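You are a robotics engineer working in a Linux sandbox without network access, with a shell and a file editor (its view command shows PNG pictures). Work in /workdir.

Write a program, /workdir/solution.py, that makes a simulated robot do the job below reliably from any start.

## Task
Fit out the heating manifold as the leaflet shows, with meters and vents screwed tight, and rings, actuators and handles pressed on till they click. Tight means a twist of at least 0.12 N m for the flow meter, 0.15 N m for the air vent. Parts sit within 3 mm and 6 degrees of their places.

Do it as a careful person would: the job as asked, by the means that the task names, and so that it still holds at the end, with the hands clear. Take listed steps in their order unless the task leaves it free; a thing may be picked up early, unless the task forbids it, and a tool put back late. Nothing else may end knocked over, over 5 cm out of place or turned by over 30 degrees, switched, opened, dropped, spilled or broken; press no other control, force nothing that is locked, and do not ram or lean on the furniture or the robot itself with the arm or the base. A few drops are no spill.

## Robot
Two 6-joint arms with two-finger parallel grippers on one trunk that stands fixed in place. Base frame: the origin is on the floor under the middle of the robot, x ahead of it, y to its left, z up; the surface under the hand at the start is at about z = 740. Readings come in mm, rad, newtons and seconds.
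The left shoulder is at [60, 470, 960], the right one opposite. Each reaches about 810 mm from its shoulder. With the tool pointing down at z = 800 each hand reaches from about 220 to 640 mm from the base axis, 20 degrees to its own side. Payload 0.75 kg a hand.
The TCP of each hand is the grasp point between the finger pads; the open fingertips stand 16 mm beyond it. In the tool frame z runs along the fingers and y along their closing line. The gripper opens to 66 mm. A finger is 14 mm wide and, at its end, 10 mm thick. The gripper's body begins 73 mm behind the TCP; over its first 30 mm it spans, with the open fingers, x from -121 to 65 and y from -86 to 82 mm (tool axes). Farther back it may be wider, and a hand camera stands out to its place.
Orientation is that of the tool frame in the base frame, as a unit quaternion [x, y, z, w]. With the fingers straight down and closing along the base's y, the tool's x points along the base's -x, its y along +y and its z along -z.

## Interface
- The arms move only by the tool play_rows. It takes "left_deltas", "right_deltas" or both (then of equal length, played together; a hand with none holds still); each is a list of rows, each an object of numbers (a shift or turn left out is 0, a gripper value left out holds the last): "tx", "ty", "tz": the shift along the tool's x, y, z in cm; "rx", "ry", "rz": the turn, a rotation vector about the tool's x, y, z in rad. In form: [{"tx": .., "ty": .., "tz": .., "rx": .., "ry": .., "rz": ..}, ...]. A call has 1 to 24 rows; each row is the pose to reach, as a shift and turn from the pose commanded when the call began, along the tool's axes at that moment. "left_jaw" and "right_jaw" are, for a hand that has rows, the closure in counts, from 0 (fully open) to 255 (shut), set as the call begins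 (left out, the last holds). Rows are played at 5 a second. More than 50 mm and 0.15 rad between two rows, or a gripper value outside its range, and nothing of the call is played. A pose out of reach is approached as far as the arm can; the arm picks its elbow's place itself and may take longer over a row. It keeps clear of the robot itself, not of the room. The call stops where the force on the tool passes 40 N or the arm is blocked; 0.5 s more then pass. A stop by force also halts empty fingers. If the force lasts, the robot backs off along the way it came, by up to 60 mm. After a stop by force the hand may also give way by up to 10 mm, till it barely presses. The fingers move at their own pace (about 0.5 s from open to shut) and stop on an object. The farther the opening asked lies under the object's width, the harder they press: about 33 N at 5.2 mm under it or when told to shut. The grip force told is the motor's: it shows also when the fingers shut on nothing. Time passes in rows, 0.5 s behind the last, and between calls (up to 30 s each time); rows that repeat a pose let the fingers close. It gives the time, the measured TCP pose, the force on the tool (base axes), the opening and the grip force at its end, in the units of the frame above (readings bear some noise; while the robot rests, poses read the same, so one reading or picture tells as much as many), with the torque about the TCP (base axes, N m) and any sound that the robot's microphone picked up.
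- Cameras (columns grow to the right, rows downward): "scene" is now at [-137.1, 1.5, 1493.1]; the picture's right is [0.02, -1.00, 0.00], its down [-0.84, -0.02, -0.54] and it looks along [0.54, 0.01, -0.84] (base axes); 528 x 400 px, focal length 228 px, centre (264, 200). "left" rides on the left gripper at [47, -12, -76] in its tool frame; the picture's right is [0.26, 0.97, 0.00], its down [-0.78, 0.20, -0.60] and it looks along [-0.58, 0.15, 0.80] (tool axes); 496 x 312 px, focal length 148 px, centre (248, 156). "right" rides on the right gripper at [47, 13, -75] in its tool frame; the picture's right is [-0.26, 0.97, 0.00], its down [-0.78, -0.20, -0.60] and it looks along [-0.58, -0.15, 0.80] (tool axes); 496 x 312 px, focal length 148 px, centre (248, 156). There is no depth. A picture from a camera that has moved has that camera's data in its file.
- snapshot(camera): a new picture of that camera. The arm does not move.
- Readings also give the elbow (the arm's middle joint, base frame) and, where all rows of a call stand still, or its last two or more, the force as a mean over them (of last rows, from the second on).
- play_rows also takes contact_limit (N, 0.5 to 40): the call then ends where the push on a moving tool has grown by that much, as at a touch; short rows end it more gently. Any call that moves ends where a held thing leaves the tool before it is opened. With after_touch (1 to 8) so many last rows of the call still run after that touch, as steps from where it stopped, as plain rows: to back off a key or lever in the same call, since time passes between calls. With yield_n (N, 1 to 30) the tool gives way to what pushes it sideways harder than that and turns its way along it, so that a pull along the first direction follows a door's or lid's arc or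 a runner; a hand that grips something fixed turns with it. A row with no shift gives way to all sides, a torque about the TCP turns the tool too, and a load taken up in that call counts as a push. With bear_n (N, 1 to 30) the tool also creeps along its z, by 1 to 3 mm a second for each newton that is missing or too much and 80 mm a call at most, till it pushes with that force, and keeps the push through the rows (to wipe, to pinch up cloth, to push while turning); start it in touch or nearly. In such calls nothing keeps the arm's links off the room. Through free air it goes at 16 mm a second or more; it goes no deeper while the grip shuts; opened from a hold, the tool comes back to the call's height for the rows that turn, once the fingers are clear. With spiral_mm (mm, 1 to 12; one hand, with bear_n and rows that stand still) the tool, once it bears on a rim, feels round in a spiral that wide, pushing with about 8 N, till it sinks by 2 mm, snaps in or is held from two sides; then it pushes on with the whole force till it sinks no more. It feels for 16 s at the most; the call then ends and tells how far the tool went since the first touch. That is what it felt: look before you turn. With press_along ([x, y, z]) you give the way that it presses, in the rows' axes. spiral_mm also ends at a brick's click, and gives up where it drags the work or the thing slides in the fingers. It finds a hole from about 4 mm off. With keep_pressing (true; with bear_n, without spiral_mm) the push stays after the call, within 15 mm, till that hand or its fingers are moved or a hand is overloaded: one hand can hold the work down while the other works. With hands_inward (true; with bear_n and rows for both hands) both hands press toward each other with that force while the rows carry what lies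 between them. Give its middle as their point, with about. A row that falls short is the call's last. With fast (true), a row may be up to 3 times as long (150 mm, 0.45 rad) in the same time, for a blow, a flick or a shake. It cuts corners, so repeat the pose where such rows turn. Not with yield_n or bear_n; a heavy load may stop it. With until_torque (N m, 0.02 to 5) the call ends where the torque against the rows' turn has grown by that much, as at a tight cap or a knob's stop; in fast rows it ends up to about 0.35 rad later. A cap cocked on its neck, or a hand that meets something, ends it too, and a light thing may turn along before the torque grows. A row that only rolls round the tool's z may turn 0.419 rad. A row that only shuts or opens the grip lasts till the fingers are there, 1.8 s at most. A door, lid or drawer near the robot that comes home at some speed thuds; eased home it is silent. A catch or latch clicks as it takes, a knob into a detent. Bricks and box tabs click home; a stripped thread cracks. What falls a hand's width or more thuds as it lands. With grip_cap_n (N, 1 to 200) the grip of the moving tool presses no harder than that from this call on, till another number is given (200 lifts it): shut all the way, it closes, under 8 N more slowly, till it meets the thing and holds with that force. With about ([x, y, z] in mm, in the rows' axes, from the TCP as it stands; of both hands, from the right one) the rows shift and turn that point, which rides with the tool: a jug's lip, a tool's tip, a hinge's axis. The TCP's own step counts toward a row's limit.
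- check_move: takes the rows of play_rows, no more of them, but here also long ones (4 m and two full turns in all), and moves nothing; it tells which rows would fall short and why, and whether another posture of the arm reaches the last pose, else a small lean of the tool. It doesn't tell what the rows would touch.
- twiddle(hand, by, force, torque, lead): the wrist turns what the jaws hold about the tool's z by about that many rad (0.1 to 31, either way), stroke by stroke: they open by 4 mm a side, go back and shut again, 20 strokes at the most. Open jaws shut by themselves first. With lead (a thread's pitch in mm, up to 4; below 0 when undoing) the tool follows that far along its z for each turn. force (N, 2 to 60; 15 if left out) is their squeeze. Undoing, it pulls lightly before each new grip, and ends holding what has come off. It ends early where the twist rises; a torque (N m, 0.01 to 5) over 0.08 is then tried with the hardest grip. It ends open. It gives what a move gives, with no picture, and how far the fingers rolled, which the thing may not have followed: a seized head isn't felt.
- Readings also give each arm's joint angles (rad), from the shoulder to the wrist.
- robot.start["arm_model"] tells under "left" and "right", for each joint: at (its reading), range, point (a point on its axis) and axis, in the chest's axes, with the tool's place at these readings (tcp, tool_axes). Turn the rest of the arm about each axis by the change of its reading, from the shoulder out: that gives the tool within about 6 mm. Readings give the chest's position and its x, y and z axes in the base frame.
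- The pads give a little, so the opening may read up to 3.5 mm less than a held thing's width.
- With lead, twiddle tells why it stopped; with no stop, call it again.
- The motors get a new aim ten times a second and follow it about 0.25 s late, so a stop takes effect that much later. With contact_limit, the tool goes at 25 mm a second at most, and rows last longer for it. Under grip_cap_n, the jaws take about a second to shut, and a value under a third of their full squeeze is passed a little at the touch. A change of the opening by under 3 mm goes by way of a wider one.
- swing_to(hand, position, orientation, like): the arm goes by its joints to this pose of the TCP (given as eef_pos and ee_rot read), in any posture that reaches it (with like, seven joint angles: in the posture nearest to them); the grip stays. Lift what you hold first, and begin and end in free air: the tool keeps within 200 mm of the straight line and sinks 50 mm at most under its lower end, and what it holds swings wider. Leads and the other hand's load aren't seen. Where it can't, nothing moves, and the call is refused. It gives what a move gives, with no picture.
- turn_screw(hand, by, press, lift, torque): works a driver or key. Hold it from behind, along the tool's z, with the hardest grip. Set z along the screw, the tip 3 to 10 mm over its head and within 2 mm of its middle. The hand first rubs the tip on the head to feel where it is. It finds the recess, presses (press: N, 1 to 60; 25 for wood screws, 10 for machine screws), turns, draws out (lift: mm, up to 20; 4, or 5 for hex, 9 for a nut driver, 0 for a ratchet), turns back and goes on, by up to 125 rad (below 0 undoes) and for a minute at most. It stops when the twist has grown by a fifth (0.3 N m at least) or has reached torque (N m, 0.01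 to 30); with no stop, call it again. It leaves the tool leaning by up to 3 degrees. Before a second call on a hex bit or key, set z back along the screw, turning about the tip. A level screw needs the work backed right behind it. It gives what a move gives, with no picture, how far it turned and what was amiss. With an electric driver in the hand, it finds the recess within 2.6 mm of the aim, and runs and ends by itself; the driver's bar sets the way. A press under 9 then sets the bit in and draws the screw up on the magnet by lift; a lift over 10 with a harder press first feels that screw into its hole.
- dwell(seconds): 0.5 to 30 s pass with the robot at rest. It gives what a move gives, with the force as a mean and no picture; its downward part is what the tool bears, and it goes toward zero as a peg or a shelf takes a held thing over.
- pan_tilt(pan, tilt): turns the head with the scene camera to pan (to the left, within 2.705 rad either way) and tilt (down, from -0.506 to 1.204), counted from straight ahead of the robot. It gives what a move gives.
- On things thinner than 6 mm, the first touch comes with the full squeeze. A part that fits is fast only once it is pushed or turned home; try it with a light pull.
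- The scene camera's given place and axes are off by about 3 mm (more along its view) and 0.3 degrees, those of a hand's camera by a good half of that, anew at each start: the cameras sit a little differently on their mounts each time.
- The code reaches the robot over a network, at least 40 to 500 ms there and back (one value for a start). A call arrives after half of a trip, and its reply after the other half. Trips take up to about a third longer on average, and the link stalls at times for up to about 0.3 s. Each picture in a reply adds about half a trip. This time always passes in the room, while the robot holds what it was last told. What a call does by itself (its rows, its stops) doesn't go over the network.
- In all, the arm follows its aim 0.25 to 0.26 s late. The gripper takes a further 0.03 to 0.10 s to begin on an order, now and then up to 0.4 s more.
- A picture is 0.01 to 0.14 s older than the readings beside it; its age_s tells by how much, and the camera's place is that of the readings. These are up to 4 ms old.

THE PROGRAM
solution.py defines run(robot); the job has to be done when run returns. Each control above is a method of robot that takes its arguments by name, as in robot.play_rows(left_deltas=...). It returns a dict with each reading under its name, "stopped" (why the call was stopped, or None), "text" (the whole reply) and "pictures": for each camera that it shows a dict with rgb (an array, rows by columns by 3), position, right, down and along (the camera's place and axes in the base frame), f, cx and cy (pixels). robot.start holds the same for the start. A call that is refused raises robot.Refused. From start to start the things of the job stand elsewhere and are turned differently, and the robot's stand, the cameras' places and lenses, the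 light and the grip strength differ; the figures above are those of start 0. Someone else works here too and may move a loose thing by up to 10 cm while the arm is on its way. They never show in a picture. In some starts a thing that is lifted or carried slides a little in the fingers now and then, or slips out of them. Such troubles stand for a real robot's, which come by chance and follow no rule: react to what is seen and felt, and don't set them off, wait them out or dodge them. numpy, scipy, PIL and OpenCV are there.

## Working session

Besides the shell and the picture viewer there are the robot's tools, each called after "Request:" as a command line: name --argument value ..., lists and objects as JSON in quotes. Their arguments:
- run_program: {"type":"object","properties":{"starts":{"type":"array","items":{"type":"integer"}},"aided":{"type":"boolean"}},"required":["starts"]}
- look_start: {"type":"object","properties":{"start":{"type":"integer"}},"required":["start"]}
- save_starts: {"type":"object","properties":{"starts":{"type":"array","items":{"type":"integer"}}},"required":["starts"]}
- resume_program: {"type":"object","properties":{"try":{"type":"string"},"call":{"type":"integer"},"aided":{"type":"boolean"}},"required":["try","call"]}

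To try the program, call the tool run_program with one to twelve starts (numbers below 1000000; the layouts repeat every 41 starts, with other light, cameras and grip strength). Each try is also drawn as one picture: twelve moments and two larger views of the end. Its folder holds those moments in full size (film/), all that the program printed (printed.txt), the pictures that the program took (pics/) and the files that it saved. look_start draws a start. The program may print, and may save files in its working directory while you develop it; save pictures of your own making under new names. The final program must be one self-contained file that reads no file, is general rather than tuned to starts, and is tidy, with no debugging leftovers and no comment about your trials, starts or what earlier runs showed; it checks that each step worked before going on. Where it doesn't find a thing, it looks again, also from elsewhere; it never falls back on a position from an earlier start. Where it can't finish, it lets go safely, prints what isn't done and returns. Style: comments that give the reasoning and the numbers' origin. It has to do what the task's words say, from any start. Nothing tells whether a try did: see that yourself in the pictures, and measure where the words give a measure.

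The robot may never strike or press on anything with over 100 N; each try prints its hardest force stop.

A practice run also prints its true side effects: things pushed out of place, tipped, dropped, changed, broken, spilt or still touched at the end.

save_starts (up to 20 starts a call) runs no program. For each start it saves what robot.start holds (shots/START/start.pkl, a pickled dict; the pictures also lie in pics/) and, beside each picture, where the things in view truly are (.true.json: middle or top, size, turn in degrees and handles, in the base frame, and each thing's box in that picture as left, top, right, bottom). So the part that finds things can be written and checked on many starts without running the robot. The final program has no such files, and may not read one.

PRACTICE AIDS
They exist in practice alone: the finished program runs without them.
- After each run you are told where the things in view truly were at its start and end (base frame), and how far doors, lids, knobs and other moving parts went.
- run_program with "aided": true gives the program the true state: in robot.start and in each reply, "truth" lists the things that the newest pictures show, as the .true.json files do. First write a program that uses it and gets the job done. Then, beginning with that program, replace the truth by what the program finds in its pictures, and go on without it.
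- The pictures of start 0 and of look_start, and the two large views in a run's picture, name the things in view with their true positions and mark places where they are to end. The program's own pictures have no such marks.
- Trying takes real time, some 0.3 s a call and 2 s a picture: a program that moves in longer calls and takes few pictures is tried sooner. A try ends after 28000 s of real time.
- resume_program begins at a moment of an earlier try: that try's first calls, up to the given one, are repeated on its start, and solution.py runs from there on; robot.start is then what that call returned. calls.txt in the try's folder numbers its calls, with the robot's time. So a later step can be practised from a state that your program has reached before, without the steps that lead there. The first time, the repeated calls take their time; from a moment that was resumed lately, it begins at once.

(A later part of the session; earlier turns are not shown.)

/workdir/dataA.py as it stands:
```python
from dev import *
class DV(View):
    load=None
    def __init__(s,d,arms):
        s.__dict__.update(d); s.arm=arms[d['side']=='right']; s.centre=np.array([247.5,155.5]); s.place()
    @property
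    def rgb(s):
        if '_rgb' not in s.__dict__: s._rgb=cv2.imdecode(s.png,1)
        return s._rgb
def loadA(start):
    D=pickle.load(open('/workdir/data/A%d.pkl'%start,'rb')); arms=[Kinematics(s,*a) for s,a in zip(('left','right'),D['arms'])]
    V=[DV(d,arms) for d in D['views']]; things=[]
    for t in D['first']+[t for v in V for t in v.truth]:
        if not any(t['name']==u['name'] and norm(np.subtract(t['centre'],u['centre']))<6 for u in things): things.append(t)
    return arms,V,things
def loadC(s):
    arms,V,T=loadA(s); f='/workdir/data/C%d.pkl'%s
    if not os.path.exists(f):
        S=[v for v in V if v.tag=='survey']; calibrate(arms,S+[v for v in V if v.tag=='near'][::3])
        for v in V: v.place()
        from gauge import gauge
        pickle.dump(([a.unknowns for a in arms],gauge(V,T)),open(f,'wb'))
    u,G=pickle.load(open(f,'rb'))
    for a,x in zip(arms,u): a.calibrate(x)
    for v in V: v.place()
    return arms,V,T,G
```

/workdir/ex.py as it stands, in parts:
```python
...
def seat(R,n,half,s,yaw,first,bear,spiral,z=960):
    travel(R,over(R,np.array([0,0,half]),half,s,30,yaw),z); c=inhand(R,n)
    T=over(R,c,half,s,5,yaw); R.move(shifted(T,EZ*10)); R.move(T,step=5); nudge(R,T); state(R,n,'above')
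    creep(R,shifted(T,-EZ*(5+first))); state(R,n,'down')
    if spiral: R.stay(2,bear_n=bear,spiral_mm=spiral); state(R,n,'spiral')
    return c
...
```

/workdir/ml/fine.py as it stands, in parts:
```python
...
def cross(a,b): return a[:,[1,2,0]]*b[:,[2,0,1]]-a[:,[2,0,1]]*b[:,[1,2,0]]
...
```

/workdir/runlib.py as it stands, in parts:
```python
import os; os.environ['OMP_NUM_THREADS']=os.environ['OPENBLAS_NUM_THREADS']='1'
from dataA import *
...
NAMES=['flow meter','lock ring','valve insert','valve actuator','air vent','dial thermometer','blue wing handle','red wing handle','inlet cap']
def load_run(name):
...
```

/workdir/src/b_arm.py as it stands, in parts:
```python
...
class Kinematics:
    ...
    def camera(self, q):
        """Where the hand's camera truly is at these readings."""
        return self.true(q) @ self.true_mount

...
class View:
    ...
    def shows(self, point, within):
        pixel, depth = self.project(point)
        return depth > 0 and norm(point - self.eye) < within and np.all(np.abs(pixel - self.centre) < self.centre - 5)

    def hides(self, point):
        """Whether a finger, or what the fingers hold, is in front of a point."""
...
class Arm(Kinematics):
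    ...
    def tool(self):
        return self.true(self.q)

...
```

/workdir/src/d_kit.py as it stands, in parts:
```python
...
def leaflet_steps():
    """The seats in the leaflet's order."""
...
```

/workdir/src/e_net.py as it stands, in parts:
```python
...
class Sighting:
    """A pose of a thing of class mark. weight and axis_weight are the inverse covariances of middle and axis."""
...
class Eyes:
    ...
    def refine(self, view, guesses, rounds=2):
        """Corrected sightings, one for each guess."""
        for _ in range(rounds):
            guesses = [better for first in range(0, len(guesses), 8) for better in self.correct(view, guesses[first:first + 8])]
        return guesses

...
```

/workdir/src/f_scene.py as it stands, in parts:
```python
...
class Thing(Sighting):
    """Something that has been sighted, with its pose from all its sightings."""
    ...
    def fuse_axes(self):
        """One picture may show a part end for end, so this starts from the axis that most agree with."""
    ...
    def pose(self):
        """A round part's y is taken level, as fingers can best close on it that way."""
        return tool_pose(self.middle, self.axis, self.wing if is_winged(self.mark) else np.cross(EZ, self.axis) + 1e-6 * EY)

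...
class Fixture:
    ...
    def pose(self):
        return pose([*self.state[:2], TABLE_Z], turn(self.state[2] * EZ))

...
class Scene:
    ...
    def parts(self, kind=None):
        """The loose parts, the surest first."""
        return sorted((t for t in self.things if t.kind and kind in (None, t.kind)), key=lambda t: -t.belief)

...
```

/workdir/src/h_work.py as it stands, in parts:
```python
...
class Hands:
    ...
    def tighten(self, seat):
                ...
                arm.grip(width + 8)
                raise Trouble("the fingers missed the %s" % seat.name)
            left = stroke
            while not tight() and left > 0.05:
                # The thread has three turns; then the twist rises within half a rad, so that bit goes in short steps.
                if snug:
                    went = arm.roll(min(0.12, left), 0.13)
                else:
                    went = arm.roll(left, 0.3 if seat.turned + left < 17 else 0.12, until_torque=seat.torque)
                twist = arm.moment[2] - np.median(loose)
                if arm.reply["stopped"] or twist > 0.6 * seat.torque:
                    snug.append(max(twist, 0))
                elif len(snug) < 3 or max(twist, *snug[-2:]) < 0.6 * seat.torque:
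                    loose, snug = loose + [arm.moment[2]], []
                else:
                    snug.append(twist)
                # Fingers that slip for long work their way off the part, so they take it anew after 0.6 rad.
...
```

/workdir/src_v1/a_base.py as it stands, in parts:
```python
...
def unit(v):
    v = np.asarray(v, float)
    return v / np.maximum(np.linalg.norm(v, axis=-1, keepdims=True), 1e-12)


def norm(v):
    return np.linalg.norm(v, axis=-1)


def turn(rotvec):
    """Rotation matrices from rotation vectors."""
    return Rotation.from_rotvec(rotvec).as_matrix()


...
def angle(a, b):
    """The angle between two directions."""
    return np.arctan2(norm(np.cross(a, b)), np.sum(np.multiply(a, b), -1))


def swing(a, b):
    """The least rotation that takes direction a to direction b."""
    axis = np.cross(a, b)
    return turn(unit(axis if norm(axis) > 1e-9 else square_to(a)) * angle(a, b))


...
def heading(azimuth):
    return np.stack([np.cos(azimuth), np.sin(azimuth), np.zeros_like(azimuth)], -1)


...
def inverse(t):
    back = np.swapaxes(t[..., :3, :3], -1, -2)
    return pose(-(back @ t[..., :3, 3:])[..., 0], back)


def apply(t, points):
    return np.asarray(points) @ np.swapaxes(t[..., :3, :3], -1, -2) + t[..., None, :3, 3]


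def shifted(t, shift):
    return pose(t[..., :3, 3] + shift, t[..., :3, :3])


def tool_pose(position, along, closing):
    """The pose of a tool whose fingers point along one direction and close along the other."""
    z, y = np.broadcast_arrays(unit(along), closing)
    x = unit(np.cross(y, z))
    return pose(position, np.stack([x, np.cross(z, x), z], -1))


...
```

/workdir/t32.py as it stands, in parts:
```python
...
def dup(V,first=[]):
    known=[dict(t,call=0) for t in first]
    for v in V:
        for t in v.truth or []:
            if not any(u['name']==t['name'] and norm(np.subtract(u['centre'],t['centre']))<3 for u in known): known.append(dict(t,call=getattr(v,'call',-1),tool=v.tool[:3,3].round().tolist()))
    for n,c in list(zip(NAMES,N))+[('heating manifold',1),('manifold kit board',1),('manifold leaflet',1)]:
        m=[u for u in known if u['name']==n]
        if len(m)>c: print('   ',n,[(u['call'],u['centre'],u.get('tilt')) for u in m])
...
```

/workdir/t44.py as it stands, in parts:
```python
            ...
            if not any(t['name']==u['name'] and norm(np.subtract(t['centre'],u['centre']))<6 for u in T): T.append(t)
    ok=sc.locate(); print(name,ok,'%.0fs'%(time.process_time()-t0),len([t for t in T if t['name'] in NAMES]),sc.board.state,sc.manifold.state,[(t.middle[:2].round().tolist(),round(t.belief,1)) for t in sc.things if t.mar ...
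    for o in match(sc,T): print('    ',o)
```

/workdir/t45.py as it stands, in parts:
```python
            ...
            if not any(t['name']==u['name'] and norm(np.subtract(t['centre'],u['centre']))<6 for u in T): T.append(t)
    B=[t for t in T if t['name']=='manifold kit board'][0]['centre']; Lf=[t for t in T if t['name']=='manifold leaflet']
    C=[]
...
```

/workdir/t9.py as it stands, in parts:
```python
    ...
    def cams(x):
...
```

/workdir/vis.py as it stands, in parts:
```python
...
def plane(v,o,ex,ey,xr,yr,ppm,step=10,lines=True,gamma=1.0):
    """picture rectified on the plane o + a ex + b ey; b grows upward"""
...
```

```bash
cd /workdir; sed -n 41,200p ml/render.py | cut -c1-330
```

```text
        ax,ay=np.abs(x),np.abs(y); r=np.where((z>HEX[k][0]-.2)&(z<HEX[k][1]+.2),np.maximum(ay,F32(.866)*ax+F32(.5)*ay),r)
    n=len(r); m=-n%512
    u=np.concatenate([r*F32(pp),np.zeros(m,F32)]).reshape(-1,512); v=np.concatenate([(z+8)*F32(pp),np.zeros(m,F32)]).reshape(-1,512)
    return cv2.remap(d,u,v,cv2.INTER_LINEAR,borderMode=cv2.BORDER_REPLICATE).ravel()[:n]
def trace(k,T,eye,rays,steps=40,eps=.06):
    """T: pose of the middle. returns indices, range, local points, local rays"""
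    L,R=size(k); o=((eye-T[:3,3])@T[:3,:3]+[0,0,L/2]).astype(F32); d=rays@T[:3,:3].astype(F32)
    hi=np.array([R+.5,(7 if k in(6,7) else R+.5),L+.5],F32); lo=-hi; lo[2]=-.5
    with np.errstate(all='ignore'): a,b=(lo-o)/d,(hi-o)/d
    t0=np.maximum(np.minimum(a,b).max(1),1); t1=np.maximum(a,b).min(1); idx=np.flatnonzero(t1>t0)
    t,t1=t0[idx],t1[idx]; dx,dy,dz=(np.ascontiguousarray(d[idx,i]) for i in range(3)); HI,HT=[],[]
    for it in range(steps):
        if not len(idx): break
        s=sdf(k,o[0]+t*dx,o[1]+t*dy,o[2]+t*dz); t=t+s; hit=s<(eps if it<steps-1 else .5)
        HI.append(idx[hit]); HT.append(t[hit]); go=~hit&(t<t1); idx,t,t1,dx,dy,dz=idx[go],t[go],t1[go],dx[go],dy[go],dz[go]
    if not HI: return np.zeros(0,int),np.zeros(0,F32),None,None
    idx,t=np.concatenate(HI),np.concatenate(HT); return idx,t,o+t[:,None]*d[idx],d[idx]
BRASS=(.80,.56,.17); STEEL=(.72,.72,.72)
def material(k,p,d,n,rng):
    x,y,z=p.T; r=np.hypot(x,y); az=np.arctan2(y,x); N=len(p); col=np.zeros((N,3),F32); met=np.zeros(N,F32); al=np.ones(N,F32); side=np.abs(n[:,2])<.5
    def put(m,c,me=0): col[m]=np.array(c)*np.exp(rng.normal(0,.03,3)+rng.normal(0,.08)); met[m]=me
    def knurl(m,cnt,a): m=m&side; s=(a*np.sin(cnt*az[m]))[:,None]; n[m]=unit(n[m]+s*np.c_[-np.sin(az[m]),np.cos(az[m]),0*az[m]]); col[m]*=1-.35*np.abs(s)
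    def thread(m): m=m&side; n[m]=unit(n[m]+.45*np.sin(z[m]*4.2+az[m])[:,None]*EZ)
    A=np.ones(N,bool)
    if k==0:
        put(A,BRASS,1); thread(z<13); put((abs(z-2.5)<.6)&side,(.05,.04,.03)); m=z>21.15; put(m,(.85,.85,.83)); knurl(m&(z<35.8),24,.3)
        m=(z>36.15)|((z>35.5)&(r<7.2)); put(m,(.52,.56,.6)); al[m]=rng.uniform(.5,.8)
        t=-(x*d[:,0]+y*d[:,1])/np.maximum(d[:,0]**2+d[:,1]**2,1e-4); c=p+t[:,None]*d; off=np.hypot(c[:,0],c[:,1]); sl=np.abs(d[:,2])/np.sqrt(np.maximum(1-d[:,2]**2,1e-4))
        w=m&(off<.9)&(c[:,2]>36)&(c[:,2]<62); put(w,(.1,.1,.1)); al[w]=.85
        w=m&(off<5.2)&(abs(c[:,2]-63)<1.8+np.sqrt(np.maximum(27-off**2,0))*sl); put(w,(.65,.17,.2) if rng.random()<.5 else (.7,.33,.36)); al[w]=.9
        w=m&side&(z<66)&((z-36)%5.5<.55)&(np.sin(az*2)>-.7); put(w,(.1,.1,.12)); al[w]=.85
    elif k==1: put(A,(.55,.015,.018)); knurl(r>14,24,.35); col[r<11.2]*=.6
    elif k==2:
        put(A,BRASS,1); put(side&((abs(z-4.5)<.6)|(abs(z-9)<.6)),(.04,.03,.02)); put((z>23.1)|((z>22.5)&(r<5.2)),(.04,.04,.045)); put(z>26.15,STEEL,.6)
    elif k==3:
        put(A,(.85,.85,.84)); m=z<10; put(m,(.16,.17,.2)); knurl(m&(r>18),36,.4); put((z>51.1)|((z>50)&(r<8.2)),(.03,.13,.68)); m=(r<15.3)&(z<31); col[m]*=np.clip(.8-z[m]/35,.08,1)[:,None]
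    elif k==4:
        put(A,BRASS,1); thread((z<12.4)&(r>7)); knurl((z>52.5)&(z<58),30,.4); put((z>60.3)|((z>59)&(r<4.6)),(.025,.025,.028)); col[(r<4.2)&(z<7)]*=.2
    elif k==5:
        put(A,STEEL,1); m=(z>33.5)&(r<17.3); put(m,(.9,.9,.9)); put(m&(r<1.2),(.03,.03,.03)); put(m&(r>14.5)&(r<16.3)&(np.sin(az*30)>.6)&(az>-2.2),(.45,.45,.45))
        put(m&(abs(r-10.5)<1.7)&(np.sin(az*6)>.55)&(np.sin(x*3.1)*np.sin(y*2.7+x)>-.25),(.2,.2,.2)); put(m&(abs(y)<.5)&(x>1)&(x<14),(.7,.1,.05))
    elif k in(6,7): put(A,(.015,.09,.43) if k==6 else (.55,.015,.018)); put((z>16.5)&(r<3.3),STEEL,.5); col[(abs(x)<4.8)&(abs(y)<3.4)&(z<9.5)]*=.25
    elif k==8:
        put(A,(.8,.56,.015)); knurl(r>18.5,36,.45); m=(r<17.3)&(z<18); col[m]*=rng.uniform(.4,.85)
        if rng.random()<.4: put(m&(z>16.5),(.03,.03,.03))
    return col,met,al
class Light:
    def __init__(s,rng,white):
        s.white=(white*np.exp(rng.normal(0,.22))*np.exp(rng.normal(0,.025,3))).astype(F32); s.dirs=unit(rng.normal(0,.7,(3,3))*[1,1,.2]+EZ).astype(F32); s.pw=rng.dirichlet([1,1,1])*rng.uniform(.5,1.1)
        s.amb=rng.uniform(.08,.5); s.low=rng.uniform(.25,.9); s.sky=rng.uniform(.08,.6); s.w=rng.normal(0,2.2,(4,3)).astype(F32); s.ph=rng.uniform(0,7,4).astype(F32); s.shine=rng.choice([15,40,100]); s.spec=rng.uniform(.5,5); s.rough=rng.uniform(.02,.3)
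def shade(k,T,p,d,light,rng,ground,floor):
    e=F32(.2); x,y,z=(np.ascontiguousarray(c) for c in p.T); s0=sdf(k,x,y,z)
    n=unit(np.c_[sdf(k,x+e,y,z)-s0,sdf(k,x,y+e,z)-s0,sdf(k,x,y,z+e)-s0]).astype(F32); q=p+4*n
    ao=np.clip(sdf(k,*(np.ascontiguousarray(c) for c in q.T))/4,0,1)*.6+.4
    col,met,al=material(k,p,d,n,rng); R=T[:3,:3].astype(F32); n=n@R.T; d=d@R.T; P=(p-[0,0,LEN[k]/2])@R.T+T[:3,3]
    ref=d-2*np.sum(d*n,1,keepdims=True)*n; g=ground(P,ref); up=n[:,2:]*.5+.5
    ao=ao*(1-(1-light.low)*np.exp(-np.maximum(P[:,2]-floor,0)/22)*np.clip(1.15-n[:,2],0,1))
    dif=light.white*(light.amb*(.3+.7*up)+(np.maximum(n@light.dirs.T,0)@light.pw)[:,None])+.35*(1-up)*g.mean(0)
    sp=(np.maximum(ref@light.dirs.T,0)**light.shine@light.pw)[:,None]*light.spec*light.white
    sky=light.white*(light.sky*np.exp(.45*np.sin(ref@light.w.T+light.ph).sum(1)))[:,None]; t=np.clip(.5+ref[:,2:]*4,0,1)
    env=(t*sky+(1-t)*g)*(1-light.rough)+light.rough*dif; fres=.012+.3*(1-np.abs(np.sum(d*n,1,keepdims=True)))**5; m=met[:,None]
    return (m*col*(env+3*sp)+(1-m)*(col*dif+fres*env+.25*sp))*ao[:,None],al
def window(v,k,T,pad=2):
    L,R=size(k); c=np.array([[a,b,z] for a in(-R,R) for b in(-R,R) for z in(-L/2,L/2)]); px,d=v.project(apply(T,c))
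    if (d<3).all(): return None
    if (d<3).any(): px=np.clip(px,-999,999)
    lo=np.maximum(np.floor(px.min(0))-pad,0).astype(int); hi=np.minimum(np.ceil(px.max(0))+pad+1,[496,312]).astype(int)
    return None if (hi<=lo).any() else (slice(lo[1],hi[1]),slice(lo[0],hi[0]))
def grid_rays(v,w,ss):
    ys=(np.arange(w[0].start*ss,w[0].stop*ss)+.5)/ss-.5; xs=(np.arange(w[1].start*ss,w[1].stop*ss)+.5)/ss-.5
    r=np.empty((len(ys),len(xs),3),F32); r[...,0]=((xs-247.5)/v.f)[None]; r[...,1]=((ys-155.5)/v.f)[:,None]; r[...,2]=1
    r/=np.sqrt((r*r).sum(2))[...,None]; return r.reshape(-1,3)@v.camera[:3,:3].T.astype(F32),r.shape[:2]
def depth_of(v,k,T):
    w=window(v,k,T,0)
    if w is None: return None
    rays,sh=grid_rays(v,w,1); idx,t,_,_=trace(k,T,v.eye,rays,14,.4); D=np.full(sh[0]*sh[1],np.inf,F32); D[idx]=t; return w,D.reshape(sh)
def draw(v,img,depth,k,T,light,rng,blur,floor,sharp=0):
    """img: linear float picture, changed in place. returns window and the part's own depth"""
    w=window(v,k,T,4)
    if w is None: return None
    ss=2 if (w[0].stop-w[0].start)*(w[1].stop-w[1].start)<9000 else 1
    rays,sh=grid_rays(v,w,ss); idx,t,p,d=trace(k,T,v.eye,rays)
    if len(idx)<8: return None
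    def ground(P,ref):
        Q=P+ref*np.clip((floor-P[:,2])/np.minimum(ref[:,2],-.05),0,150)[:,None]; Q[:,2]=floor; px=np.clip(v.project(Q)[0],0,[495,311]).astype(int); return v.soft[px[:,1],px[:,0]]
    c,al=shade(k,T,p,d,light,rng,ground,floor); D=np.full(sh[0]*sh[1],np.inf,F32); D[idx]=t; D=D.reshape(sh)
    front=t<np.repeat(np.repeat(depth[w],ss,0),ss,1).ravel()[idx]+.3; al=al*front
    layer=np.zeros((sh[0]*sh[1],4),F32); layer[idx]=np.c_[np.minimum(c,1.5)*al[:,None],al]; layer=layer.reshape(*sh,4)
    if ss>1: layer=cv2.resize(layer,None,fx=.5,fy=.5,interpolation=cv2.INTER_AREA)
    a=layer[...,3:]; cg=np.minimum(layer[...,:3]/np.maximum(a,1e-4),1)**(1/2.2); layer=np.dstack([cg*a,a]); layer=cv2.GaussianBlur(layer,(0,0),blur)
    if sharp: layer=layer+sharp*(layer-cv2.GaussianBlur(layer,(0,0),1.))
    img[w]=img[w]*(1-layer[...,3:])+layer[...,:3]; D=D[::ss,::ss]; depth[w]=np.minimum(depth[w],D); return w,D
def frame(c,a,spin=0.):
    return pose(c,swing(EZ,unit(a))@turn([0,0,spin]))
def prep(v):
    im=v.rgb.astype(F32)/255; v.soft=cv2.blur(im,(7,7))**2.2; m=cloth_mask(v.rgb)>0
    return im,(np.median(v.soft[m],0)/np.array([.083,.162,.121]) if m.sum()>2000 else np.ones(3))
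if __name__=='__main__':
    from vis import *
    rng=np.random.default_rng(0); C={}; t0=0; n=0
    for s in range(100,108):
        arms,V,T,G=loadC(s)
        for t in T:
            if t['name'] not in K or t['tilt']>0: continue
            k=K[t['name']]; c=apply(G,[t['centre']])[0]; c[2]=t['foot_top_z'][0]+LEN[k]/2
            for v in best_views(V,c+np.array([[25,0,0],[-25,0,0],[0,25,0],[0,-25,0],[0,0,30]]),1,side=1.0):
                r=norm(v.eye-c); C.setdefault(k,[]).append((r*(v.project(c)[1]/r)**1.5*(1+1.5*unit(v.eye-c)[2]),v,c,t))
    ims=[]
    for k in (0,2,3,4,5,6,1,8):
        for _,v,c,t in sorted(C[k],key=lambda x:x[0])[:4]:
            h=42 if k in(0,4) else 32; ims.append(virtual(v,c,h,170).rgb); im,white=prep(v)
            m=np.zeros((312,496),'u1'); Tp=frame(c,EZ,t['yaw']*DEG); w,D=depth_of(v,k,Tp); m[w]=np.isfinite(D); im=cv2.inpaint(v.rgb,cv2.dilate(m,np.ones((7,7))),3,cv2.INPAINT_TELEA).astype(F32)/255
            a=time.time(); draw(v,im,np.full((312,496),np.inf,F32),k,Tp,Light(rng,white),rng,.5,t['foot_top_z'][0],.3); t0+=time.time()-a; n+=1
            u=PV(dict(rgb=np.clip(im*255,0,255).astype('u1'),camera=v.camera,f=v.f)); ims.append(virtual(u,c,h,170).rgb)
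    grid(ims,8,'v/a.png'); print(t0/n)
```

```bash
cd /workdir; cat > ml/real.py <<'E'
"""labels for the real pictures of a run (name) or of a collection (number): truth, evened out by a bundle fit"""
import os; os.environ['OMP_NUM_THREADS']=os.environ['OPENBLAS_NUM_THREADS']='1'
import sys; sys.path.insert(0,'/workdir')
import runlib; from runlib import *
import scipy.sparse as sp, scipy.sparse.linalg as spl
from types import SimpleNamespace as NS
cv2.setNumThreads(1); E=Eyes(); SE=leaflet_steps(); P2=lambda s:pose([s[0],s[1],740],turn(s[2]*EZ))
skew=lambda v:np.array([[0,-v[2],v[1]],[v[2],0,-v[0]],[-v[1],v[0],0]])
def get(name):
    if name.isdigit():
        arms,V,T,G=loadC(int(name)); B=G@pose(np.array([t for t in T if t['name']=='manifold kit board'][0]['centre'])*[1,1,0]+[-.5,0,740]); M=B@pose([0,-437,0],turn(-np.pi/2*EZ))
        st=lambda F:np.array([*F[:2,3],np.arctan2(F[1,0],F[0,0])])
        for v in V: v.truth=T; v.held=None; v.M=st(M); v.full=True
        return V,st(B),G
    arms,V=load_run(name); V=[v for v in V if v.truth is not None]; L=[i for i,v in enumerate(V) if v.tag=='near']
    for i,v in enumerate(V): v.M=V[min(max(i+1,L[0]),len(V)-1)].manifold.copy(); v.full=False
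    B=V[L[0]].boardstate; b=next(t for v in V for t in v.truth if t['name']=='manifold kit board')
    return V,B,P2(B)@inverse(pose([b['centre'][0]-.5,b['centre'][1],740]))
def same(t,u): return t['name']==u['name'] and norm(np.subtract(t['centre'],u['centre']))<1.8 and abs(t['tilt']-u['tilt'])<2.5 and (t['tilt']<3 and 'handle' not in t['name'] or abs((t['yaw']-u['yaw']+180)%360-180)<4)
def held_pose(v,t,G,last):
    k,gr,est=v.held; c=apply(inverse(v.tool)@G,[t['centre']])[0]; ph=np.arange(-180,180,.5)*DEG; R=turn(ph[:,None]*EY)@gr[:3,:3]; tilt=np.arccos(np.clip((v.tool[:3,:3]@R)[:,2,2],-1,1))/DEG
    e=np.abs(tilt-t['tilt']) if k!=1 else np.minimum(np.abs(tilt-t['tilt']),np.abs(180-tilt-t['tilt']))
    if e.min()>5 or abs(c[1]-gr[1,3])>3: return None
    if e[360]<2.6: i=np.argmin((e/.7)**2+(ph/DEG/1.5)**2)
    else:
        C=[i for i in range(720) if e[i]<=e[i-1] and e[i]<e[(i+1)%720] and e[i]<e.min()+1 and (k!=1 or abs(ph[i])<1.6)]
        if not C: return None
        W=[v.tool@pose(c,R[i]) for i in C]; S=E.refine(v,[Sighting(k,w[:3,3],w[:3,2],w[:3,1]) for w in W],3)
        i=C[np.argmin([angle(s.axis,w[:3,2])/DEG/6+.3*s.blur+norm(s.middle-w[:3,3])/4 for s,w in zip(S,W)])]
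    p=np.array([c[0],gr[1,3]*.7+c[1]*.3,c[2]])
    if norm(c-gr[:3,3])<2.2: p[[0,2]]=.55*p[[0,2]]+.45*gr[[0,2],3]
    return pose(p,R[i])
def resolve(V,k,c,t):
    tilt,yaw=t['tilt']*DEG,t['yaw']*DEG; W=sorted([v for v in V if v.shows(c,400) and not v.hides(c)],key=lambda v:norm(v.eye-c))[:8]; S=[]
    if k in(6,7): starts=[(R@EZ,R@heading(np.array(yaw))) for R in [turn(heading(np.array(yaw+np.pi/2*j))*tilt) for j in range(4)]]
    else: starts=[(heading(a)*np.sin(tilt)+EZ*np.cos(tilt),EY) for a in np.arange(8)*np.pi/4]
    fold=lambda a:min(a,np.pi-a) if k==1 else a
    for v in W:
        r=[s for s in E.refine(v,[Sighting(k,c,a,w) for a,w in starts],2) if norm(np.cross(s.middle-c,unit(c-v.eye)))<5 and abs(fold(angle(s.axis,EZ))-fold(tilt))<.45]
        if r: S.append(E.refine(v,[min(r,key=lambda s:s.blur)],1)[0])
    if not S or (len(S)<2 and tilt>1.3): return None
    th=Thing.__new__(Thing); th.mark=k; th.kind=KINDS[k]; th.sightings=S; th.wing=EY; th.fuse_axes()
    a=unit(th.axis*[1,1,0]+1e-9)*np.sin(fold(tilt))+EZ*np.cos(fold(tilt)); err=[min(angle(s.axis,a),angle(-s.axis,a) if k==1 else 9) for s in S]
    return tool_pose(c,a,th.wing if k in(6,7) else np.cross(EZ,a))[:3,:3] if np.mean(np.array(err)<.3)>.55 else None
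def label(name):
    V,B,G=get(name); ST=[]; other=[]
    for i,v in enumerate(V):
        v.parts=[]; v.hand=None
        for t in v.truth:
            if t['name'] not in NAMES:
                if ('pack' in t['name'] or t['name']=='manifold leaflet') and not any(same(t,u) for u in other): other.append(t)
                continue
            k=NAMES.index(t['name']); c=apply(G,[t['centre']])[0]
            if v.held and v.held[0]==k and norm(c-(v.tool@v.held[1])[:3,3])<32: v.hand=t; continue
            s=next((s for s in ST if same(s.t,t)),None)
            if not s: s=NS(t=t,k=k,seen=[],cs=[],R=None,seat=None); ST.append(s)
            s.seen.append(i); s.cs.append(t['centre'])
        if v.held: v.load=NS(kind=KINDS[v.held[0]],pose=v.held[2])
    for s in ST:
        s.c0=np.mean(s.cs,0); s.c=apply(G,[s.c0])[0]; t=s.t; W=[V[i] for i in s.seen]; M=P2(W[len(W)//2].M); l=apply(inverse(M),[s.c])[0]
        s.seat=next((q for q in SE if q.kind.index==s.k and norm((l-q.middle)[:2])<6 and -3<l[2]-q.middle[2]<8 and (abs(t['tilt']-90)<3 if s.k==8 else min(t['tilt'],180-t['tilt'])<3)),None)
        if s.seat and s.k==8 and abs(l[0]-s.seat.middle[0])>3.5: s.seat=None
        if s.seat: s.dz=0 if abs(s.c0[2]-740-s.seat.middle[2])<1.1 else s.c0[2]-740-s.seat.middle[2]
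        if t['tilt']<=2 or t['tilt']>=178:
            s.R=G[:3,:3]@turn([0,0,t['yaw']*DEG-np.pi/2])@turn([np.pi*(t['tilt']>90),0,0]); s.flat=next((z+KINDS[s.k].length/2 for z in(740,754) if abs(s.c0[2]-KINDS[s.k].length/2-z)<.9),None)
        else: s.flat=None; s.R=None if s.seat else resolve(W,s.k,s.c,t)
    for i,v in enumerate(V):
        v.doubtful=[]
        for s in ST:
            if i in s.seen or s.seen[0]<i<s.seen[-1] or (i<s.seen[0] and V[s.seen[0]].tag=='survey' and s.seen[0]<40): v.parts.append(s)
            elif s.seen[-1]<i and s.seat and s.dz==0 and not any(u.seat is s.seat and u.seen[0]>s.seen[0] and u.seen[0]<=i for u in ST) and not any(u.seat is s.seat for u in v.parts): v.parts.append(s)
            elif len(v.truth)>=16 and not any(u.k==s.k and min(i,s.seen[-1])<u.seen[0]<=max(i,s.seen[0]) and u is not s for u in ST) and not(v.held and v.held[0]==s.k): v.doubtful.append(s)
        keep=[]
        for s in sorted(v.parts,key=lambda s:(i not in s.seen,-s.seen[0])):
            if not any(u.k==s.k and (norm(u.c-s.c)<12 or s.seat and u.seat is s.seat) for u in keep): keep.append(s)
        v.parts=keep
    # the bundle: gauge 3, board 3, per view camera 6 + manifold 3, per state 3
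    nV=len(V); oV,oS=6,6+9*nV; N=oS+3*len(ST); idx={id(s):j for j,s in enumerate(ST)}; blocks=[]
    def add(terms,r,L,robust=False): blocks.append((np.concatenate([np.arange(o,o+J.shape[1]) for o,J in terms]),L@np.hstack([J for o,J in terms]),L@r,robust))
    I3=np.eye(3); C0=np.array([450,-100,0.]); plane=lambda p,c:np.column_stack([EX,EY,np.cross(EZ,p-c)]); D=lambda *sd:np.diag(1/np.array(sd,float))
    add([(0,I3)],np.zeros(3),D(5,5,.02)); add([(3,I3)],np.zeros(3),D(5,5,.02))
    for j,s in enumerate(ST):
        if s.flat: s.c[2]=s.flat
        add([(oS+3*j,I3),(0,-plane(s.c,C0))],np.zeros(3),D(.55,.55,.05 if s.flat else .4))
    for i,v in enumerate(V):
        o=oV+9*i; M=P2(v.M); add([(o,np.eye(6))],np.zeros(6),D(.003,.003,.003,.35,.35,.35)); add([(o+6,I3)],np.zeros(3),D(9,9,.05))
        fixed={(s.seat.name,tuple(s.t['centre'][:2])) for s in v.parts if s.seat and i in s.seen}|{('M',tuple(t['centre'])) for t in v.truth if t['name']=='heating manifold'}
        if i:
            moved=any(dict(known).get(a,b)!=b for a,b in fixed); touched=not v.full and any('bear_n' in CALLS.get(n,'') or 'until_torque' in CALLS.get(n,'') for n in range(V[i-1].call,v.call))
            w=2 if moved or norm((v.M-V[i-1].M)[:2])>1.5 else .4 if touched else .02 if v.full else .1; d=V[i-1].M-v.M; add([(o+6,I3),(o-3,-I3)],d,D(w,w,w/120))
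        known=dict(known if i else {},**dict(fixed)); G_=[]
        for s in v.parts:
            if s.seat:
                T=M@s.seat.local; p=T[:3,3]+s.dz*EZ
                if s.k not in(1,2): G_.append((s.k,p,T[:3,:3] if s.k not in(6,7) else s.R,(o+6,plane(p,M[:3,3]))))
                if i in s.seen: add([(o+6,plane(p,M[:3,3])[:2]),(0,-plane(p,C0)[:2])],(s.c-p)[:2],D(1.2,1.2),True)
            elif s.R is not None: G_.append((s.k,s.c,s.R,(oS+3*idx[id(s)],I3)))
        for mark,l in MANIFOLD_MARKS:
            p=apply(M,[l])[0]
            if not any(norm((s.c-p)[:2])<14 and s.c[2]>p[2]-20 for s in v.parts): G_.append((mark,p,M[:3,:3]@swing(EZ,EX) if mark in(INLET,PLUG) else I3,(o+6,plane(p,M[:3,3]))))
        for mark,l in BOARD_MARKS: p=(P2(B)@l)[:3,3]; G_.append((mark,p,I3,(3,plane(p,P2(B)[:3,3]))))
        G_=[g for g in G_ if g[2] is not None and v.shows(g[1],340) and not v.hides(g[1])]
        for g,s in zip(G_,E.refine(v,[Sighting(k,p,R[:,2],R[:,1]) for k,p,R,_ in G_],2)):
            if s.seen>.7: add([g[3],(o,np.hstack([skew(g[1]-v.eye),-I3]))],s.middle-g[1],np.linalg.cholesky(s.weight).T,True)
    rows=np.concatenate([np.repeat(np.arange(len(b[2]))+r0,len(b[0])) for b,r0 in zip(blocks,np.cumsum([0]+[len(b[2]) for b in blocks]))])
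    A=sp.csr_matrix((np.concatenate([b[1].ravel() for b in blocks]),(rows,np.concatenate([np.tile(b[0],len(b[2])) for b in blocks]))),(rows.max()+1,N)); r=np.concatenate([b[2] for b in blocks]); grp=np.repeat(np.arange(len(blocks)),[len(b[2]) for b in blocks]); rob=np.array([b[3] for b in blocks]); x=np.zeros(N)
    for it in range(6):
        e=np.bincount(grp,(A@x-r)**2); w=np.where(rob,1/(1+e/(30 if it<2 else 6)),1)[grp]; x=spl.spsolve((A.T@sp.diags(w)@A).tocsc(),A.T@(w*r))
    G=pose(C0+[x[0],x[1],0],turn(x[2]*EZ))@pose(-C0)@G; B=P2(B+x[3:6]); out=[]; last=None
    for i,v in enumerate(V):
        o=oV+9*i; fix=pose(v.eye+x[o+3:o+6],turn(x[o:o+3]))@pose(-v.eye); M=P2(v.M+x[o+6:o+9]); parts=[]; hand=None
        if v.held:
            v.tool=fix@v.tool; v.camera=fix@v.camera; v.eye=v.camera[:3,3]; fix=np.eye(4); h=v.hand and held_pose(v,v.hand,G,last)
            hand=(v.held[0],v.tool@h,2) if h is not None else (v.held[0],pose(apply(G,[v.hand['centre']])[0],(v.tool@v.held[2])[:3,:3]),1) if v.hand else (v.held[0],v.tool@v.held[2],0)
        for s in v.parts+v.doubtful:
            j=idx[id(s)]; T=shifted(M@s.seat.local,s.dz*EZ) if s.seat else pose(s.c+x[oS+3*j:oS+3*j+3],s.R if s.R is not None else turn([s.t['tilt']*DEG,0,0]))
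            if s.seat and s.k in(6,7): T[:3,:3]=s.R
            parts.append((s.k,T,0 if s in v.doubtful else 2 if s.seat or s.R is not None else 1))
        out.append(dict(camera=fix@v.camera,tool=fix@v.tool,M=M,parts=parts,hand=hand))
    e=np.bincount(grp,(A@x-r)**2)[rob]; cams=x[oV:oS].reshape(-1,9)
    print(name,len(V),'states',len(ST),'unresolved',[(s.k,s.t['tilt'],len(s.seen)) for s in ST if s.R is None and not s.seat and len(s.seen)>1],'chi %.1f out %.2f'%(np.median(e),np.mean(e>20)),'cam sd',(cams[:,:6].std(0)*[57,57,57,1,1,1]).round(2),'hand',np.bincount([o['hand'][2] for o in out if o['hand']]+[2]),flush=True)
    pickle.dump(dict(views=out,B=B,G=G,other=other),open('/workdir/data/L%s.pkl'%name,'wb'))
if __name__=='__main__':
    for name in sys.argv[1:]:
        CALLS={} if name.isdigit() else {int(l.split()[0]):l for l in open('/workdir/runs/%s/calls.log'%name)}
        label(name)
E
cd ml; (time python real.py 027_start126 100) 2>&1 | tail -12 & (time python real.py 027_start133 025_start104) 2>&1 | tail -12; wait
```

```text
027_start133 229 states 88 unresolved [] chi 0.2 out 0.00 cam sd [0.04 0.04 0.03 0.06 0.06 0.07] hand [ 0  0 68]
025_start104 56 states 29 unresolved [] chi 0.4 out 0.00 cam sd [0.03 0.03 0.02 0.05 0.04 0.08] hand [ 0  0 10]

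real	0m10.162s
user	0m9.750s
sys	0m0.212s
027_start126 226 states 38 unresolved [] chi 0.2 out 0.00 cam sd [0.04 0.05 0.03 0.07 0.07 0.06] hand [ 0  0 22]
100 120 states 20 unresolved [] chi 0.3 out 0.00 cam sd [0.04 0.03 0.03 0.04 0.04 0.05] hand [0 0 1]

real	0m11.131s
user	0m10.668s
sys	0m0.183s
```

```bash
cd /workdir; ls; wc -l src/*.py ml/*.py devrun.py runlib.py; ls data | head -80; ls runs | tr '\n' ' '; df -h . | tail -1; ps aux | grep python | head
```

```text
F0.pkl
G0.pkl
__pycache__
collect.py
data
dataA.py
dev.py
devrun.py
ex.py
fixes.py
gauge.py
lg.py
ml
mont.py
old
pics
plans.pkl
runlib.py
runs
shots
solution.py
src
src_v1
start0
stats.py
t10.py
t11.py
t12.py
t13.py
t14.py
t15.py
t16.py
t17.py
t18.py
t19.py
t30.py
t31.py
t32.py
t33.py
t34.py
t35.py
t36.py
t37.py
t4.py
t40.py
t41.py
t42.py
t43.py
t44.py
t45.py
t46.py
t47.py
t48.py
t49.py
t5.py
t6.py
t7.py
t8.py
t9.py
tplan.py
v
vis.py
   109 src/a_base.py
   299 src/b_arm.py
   107 src/c_calib.py
   127 src/d_kit.py
   150 src/e_net.py
   328 src/f_scene.py
   366 src/g_plan.py
   444 src/h_work.py
   174 src/i_job.py
    55 ml/common.py
    85 ml/det.py
    16 ml/diag.py
    69 ml/fine.py
   166 ml/gen.py
    37 ml/net.py
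     8 ml/prof.py
   126 ml/real.py
   155 ml/render.py
    14 ml/show.py
    95 ml/train_old.py
    96 devrun.py
    40 runlib.py
  3066 total
A100.pkl
A101.pkl
A102.pkl
A103.pkl
A104.pkl
A105.pkl
A106.pkl
A107.pkl
A108.pkl
A109.pkl
A110.pkl
A111.pkl
A112.pkl
A113.pkl
A114.pkl
A115.pkl
A116.pkl
A117.pkl
A118.pkl
A119.pkl
A120.pkl
A121.pkl
A122.pkl
A123.pkl
A124.pkl
A125.pkl
C100.pkl
C101.pkl
C102.pkl
C103.pkl
C104.pkl
C105.pkl
C106.pkl
C107.pkl
C108.pkl
C109.pkl
C110.pkl
C111.pkl
C112.pkl
C113.pkl
C114.pkl
C115.pkl
C116.pkl
C117.pkl
C118.pkl
C119.pkl
C120.pkl
C121.pkl
C122.pkl
C123.pkl
C124.pkl
C125.pkl
L025_start104.pkl
L027_start126.pkl
L027_start133.pkl
L100.pkl
M100.pkl
M101.pkl
M102.pkl
M103.pkl
M104.pkl
M105.pkl
fixes.pkl
004_start0 005_start0 005_start1 005_start2 006_start0 006_start10 006_start11 007_start0 008_start0 009_start0 010_start0 011_start0 012_start0 013_start0 014_start0 015_start0 016_start0 017_start0 018_start100 018_start101 018_start102 018_start103 018_start104 018_start105 019_start106 019_start107 019_start108 019_start109 019_start110 019_start111 019_start112 019_start113 019_start114 019_start115 019_start116 019_start117 020_start118 020_start119 020_start120 020_start121 020_start122 020_start123 020_start124 020_start125 021_start0 022_start0 023_start0 024_start104 025_start104 025_start107 025_start108 025_start110 025_start118 025_start120 025_start124 025_start125 026_start101 026_start103 026_start107 026_start121 027_start126 027_start127 027_start128 027_start129 027_start130 027_start131 027_start132 027_start133 /dev/vda        252G  6.7G   75G   9% /
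agent     8152  0.0  0.0   4320  2680 ?        S    23:28   0:00 grep python
```

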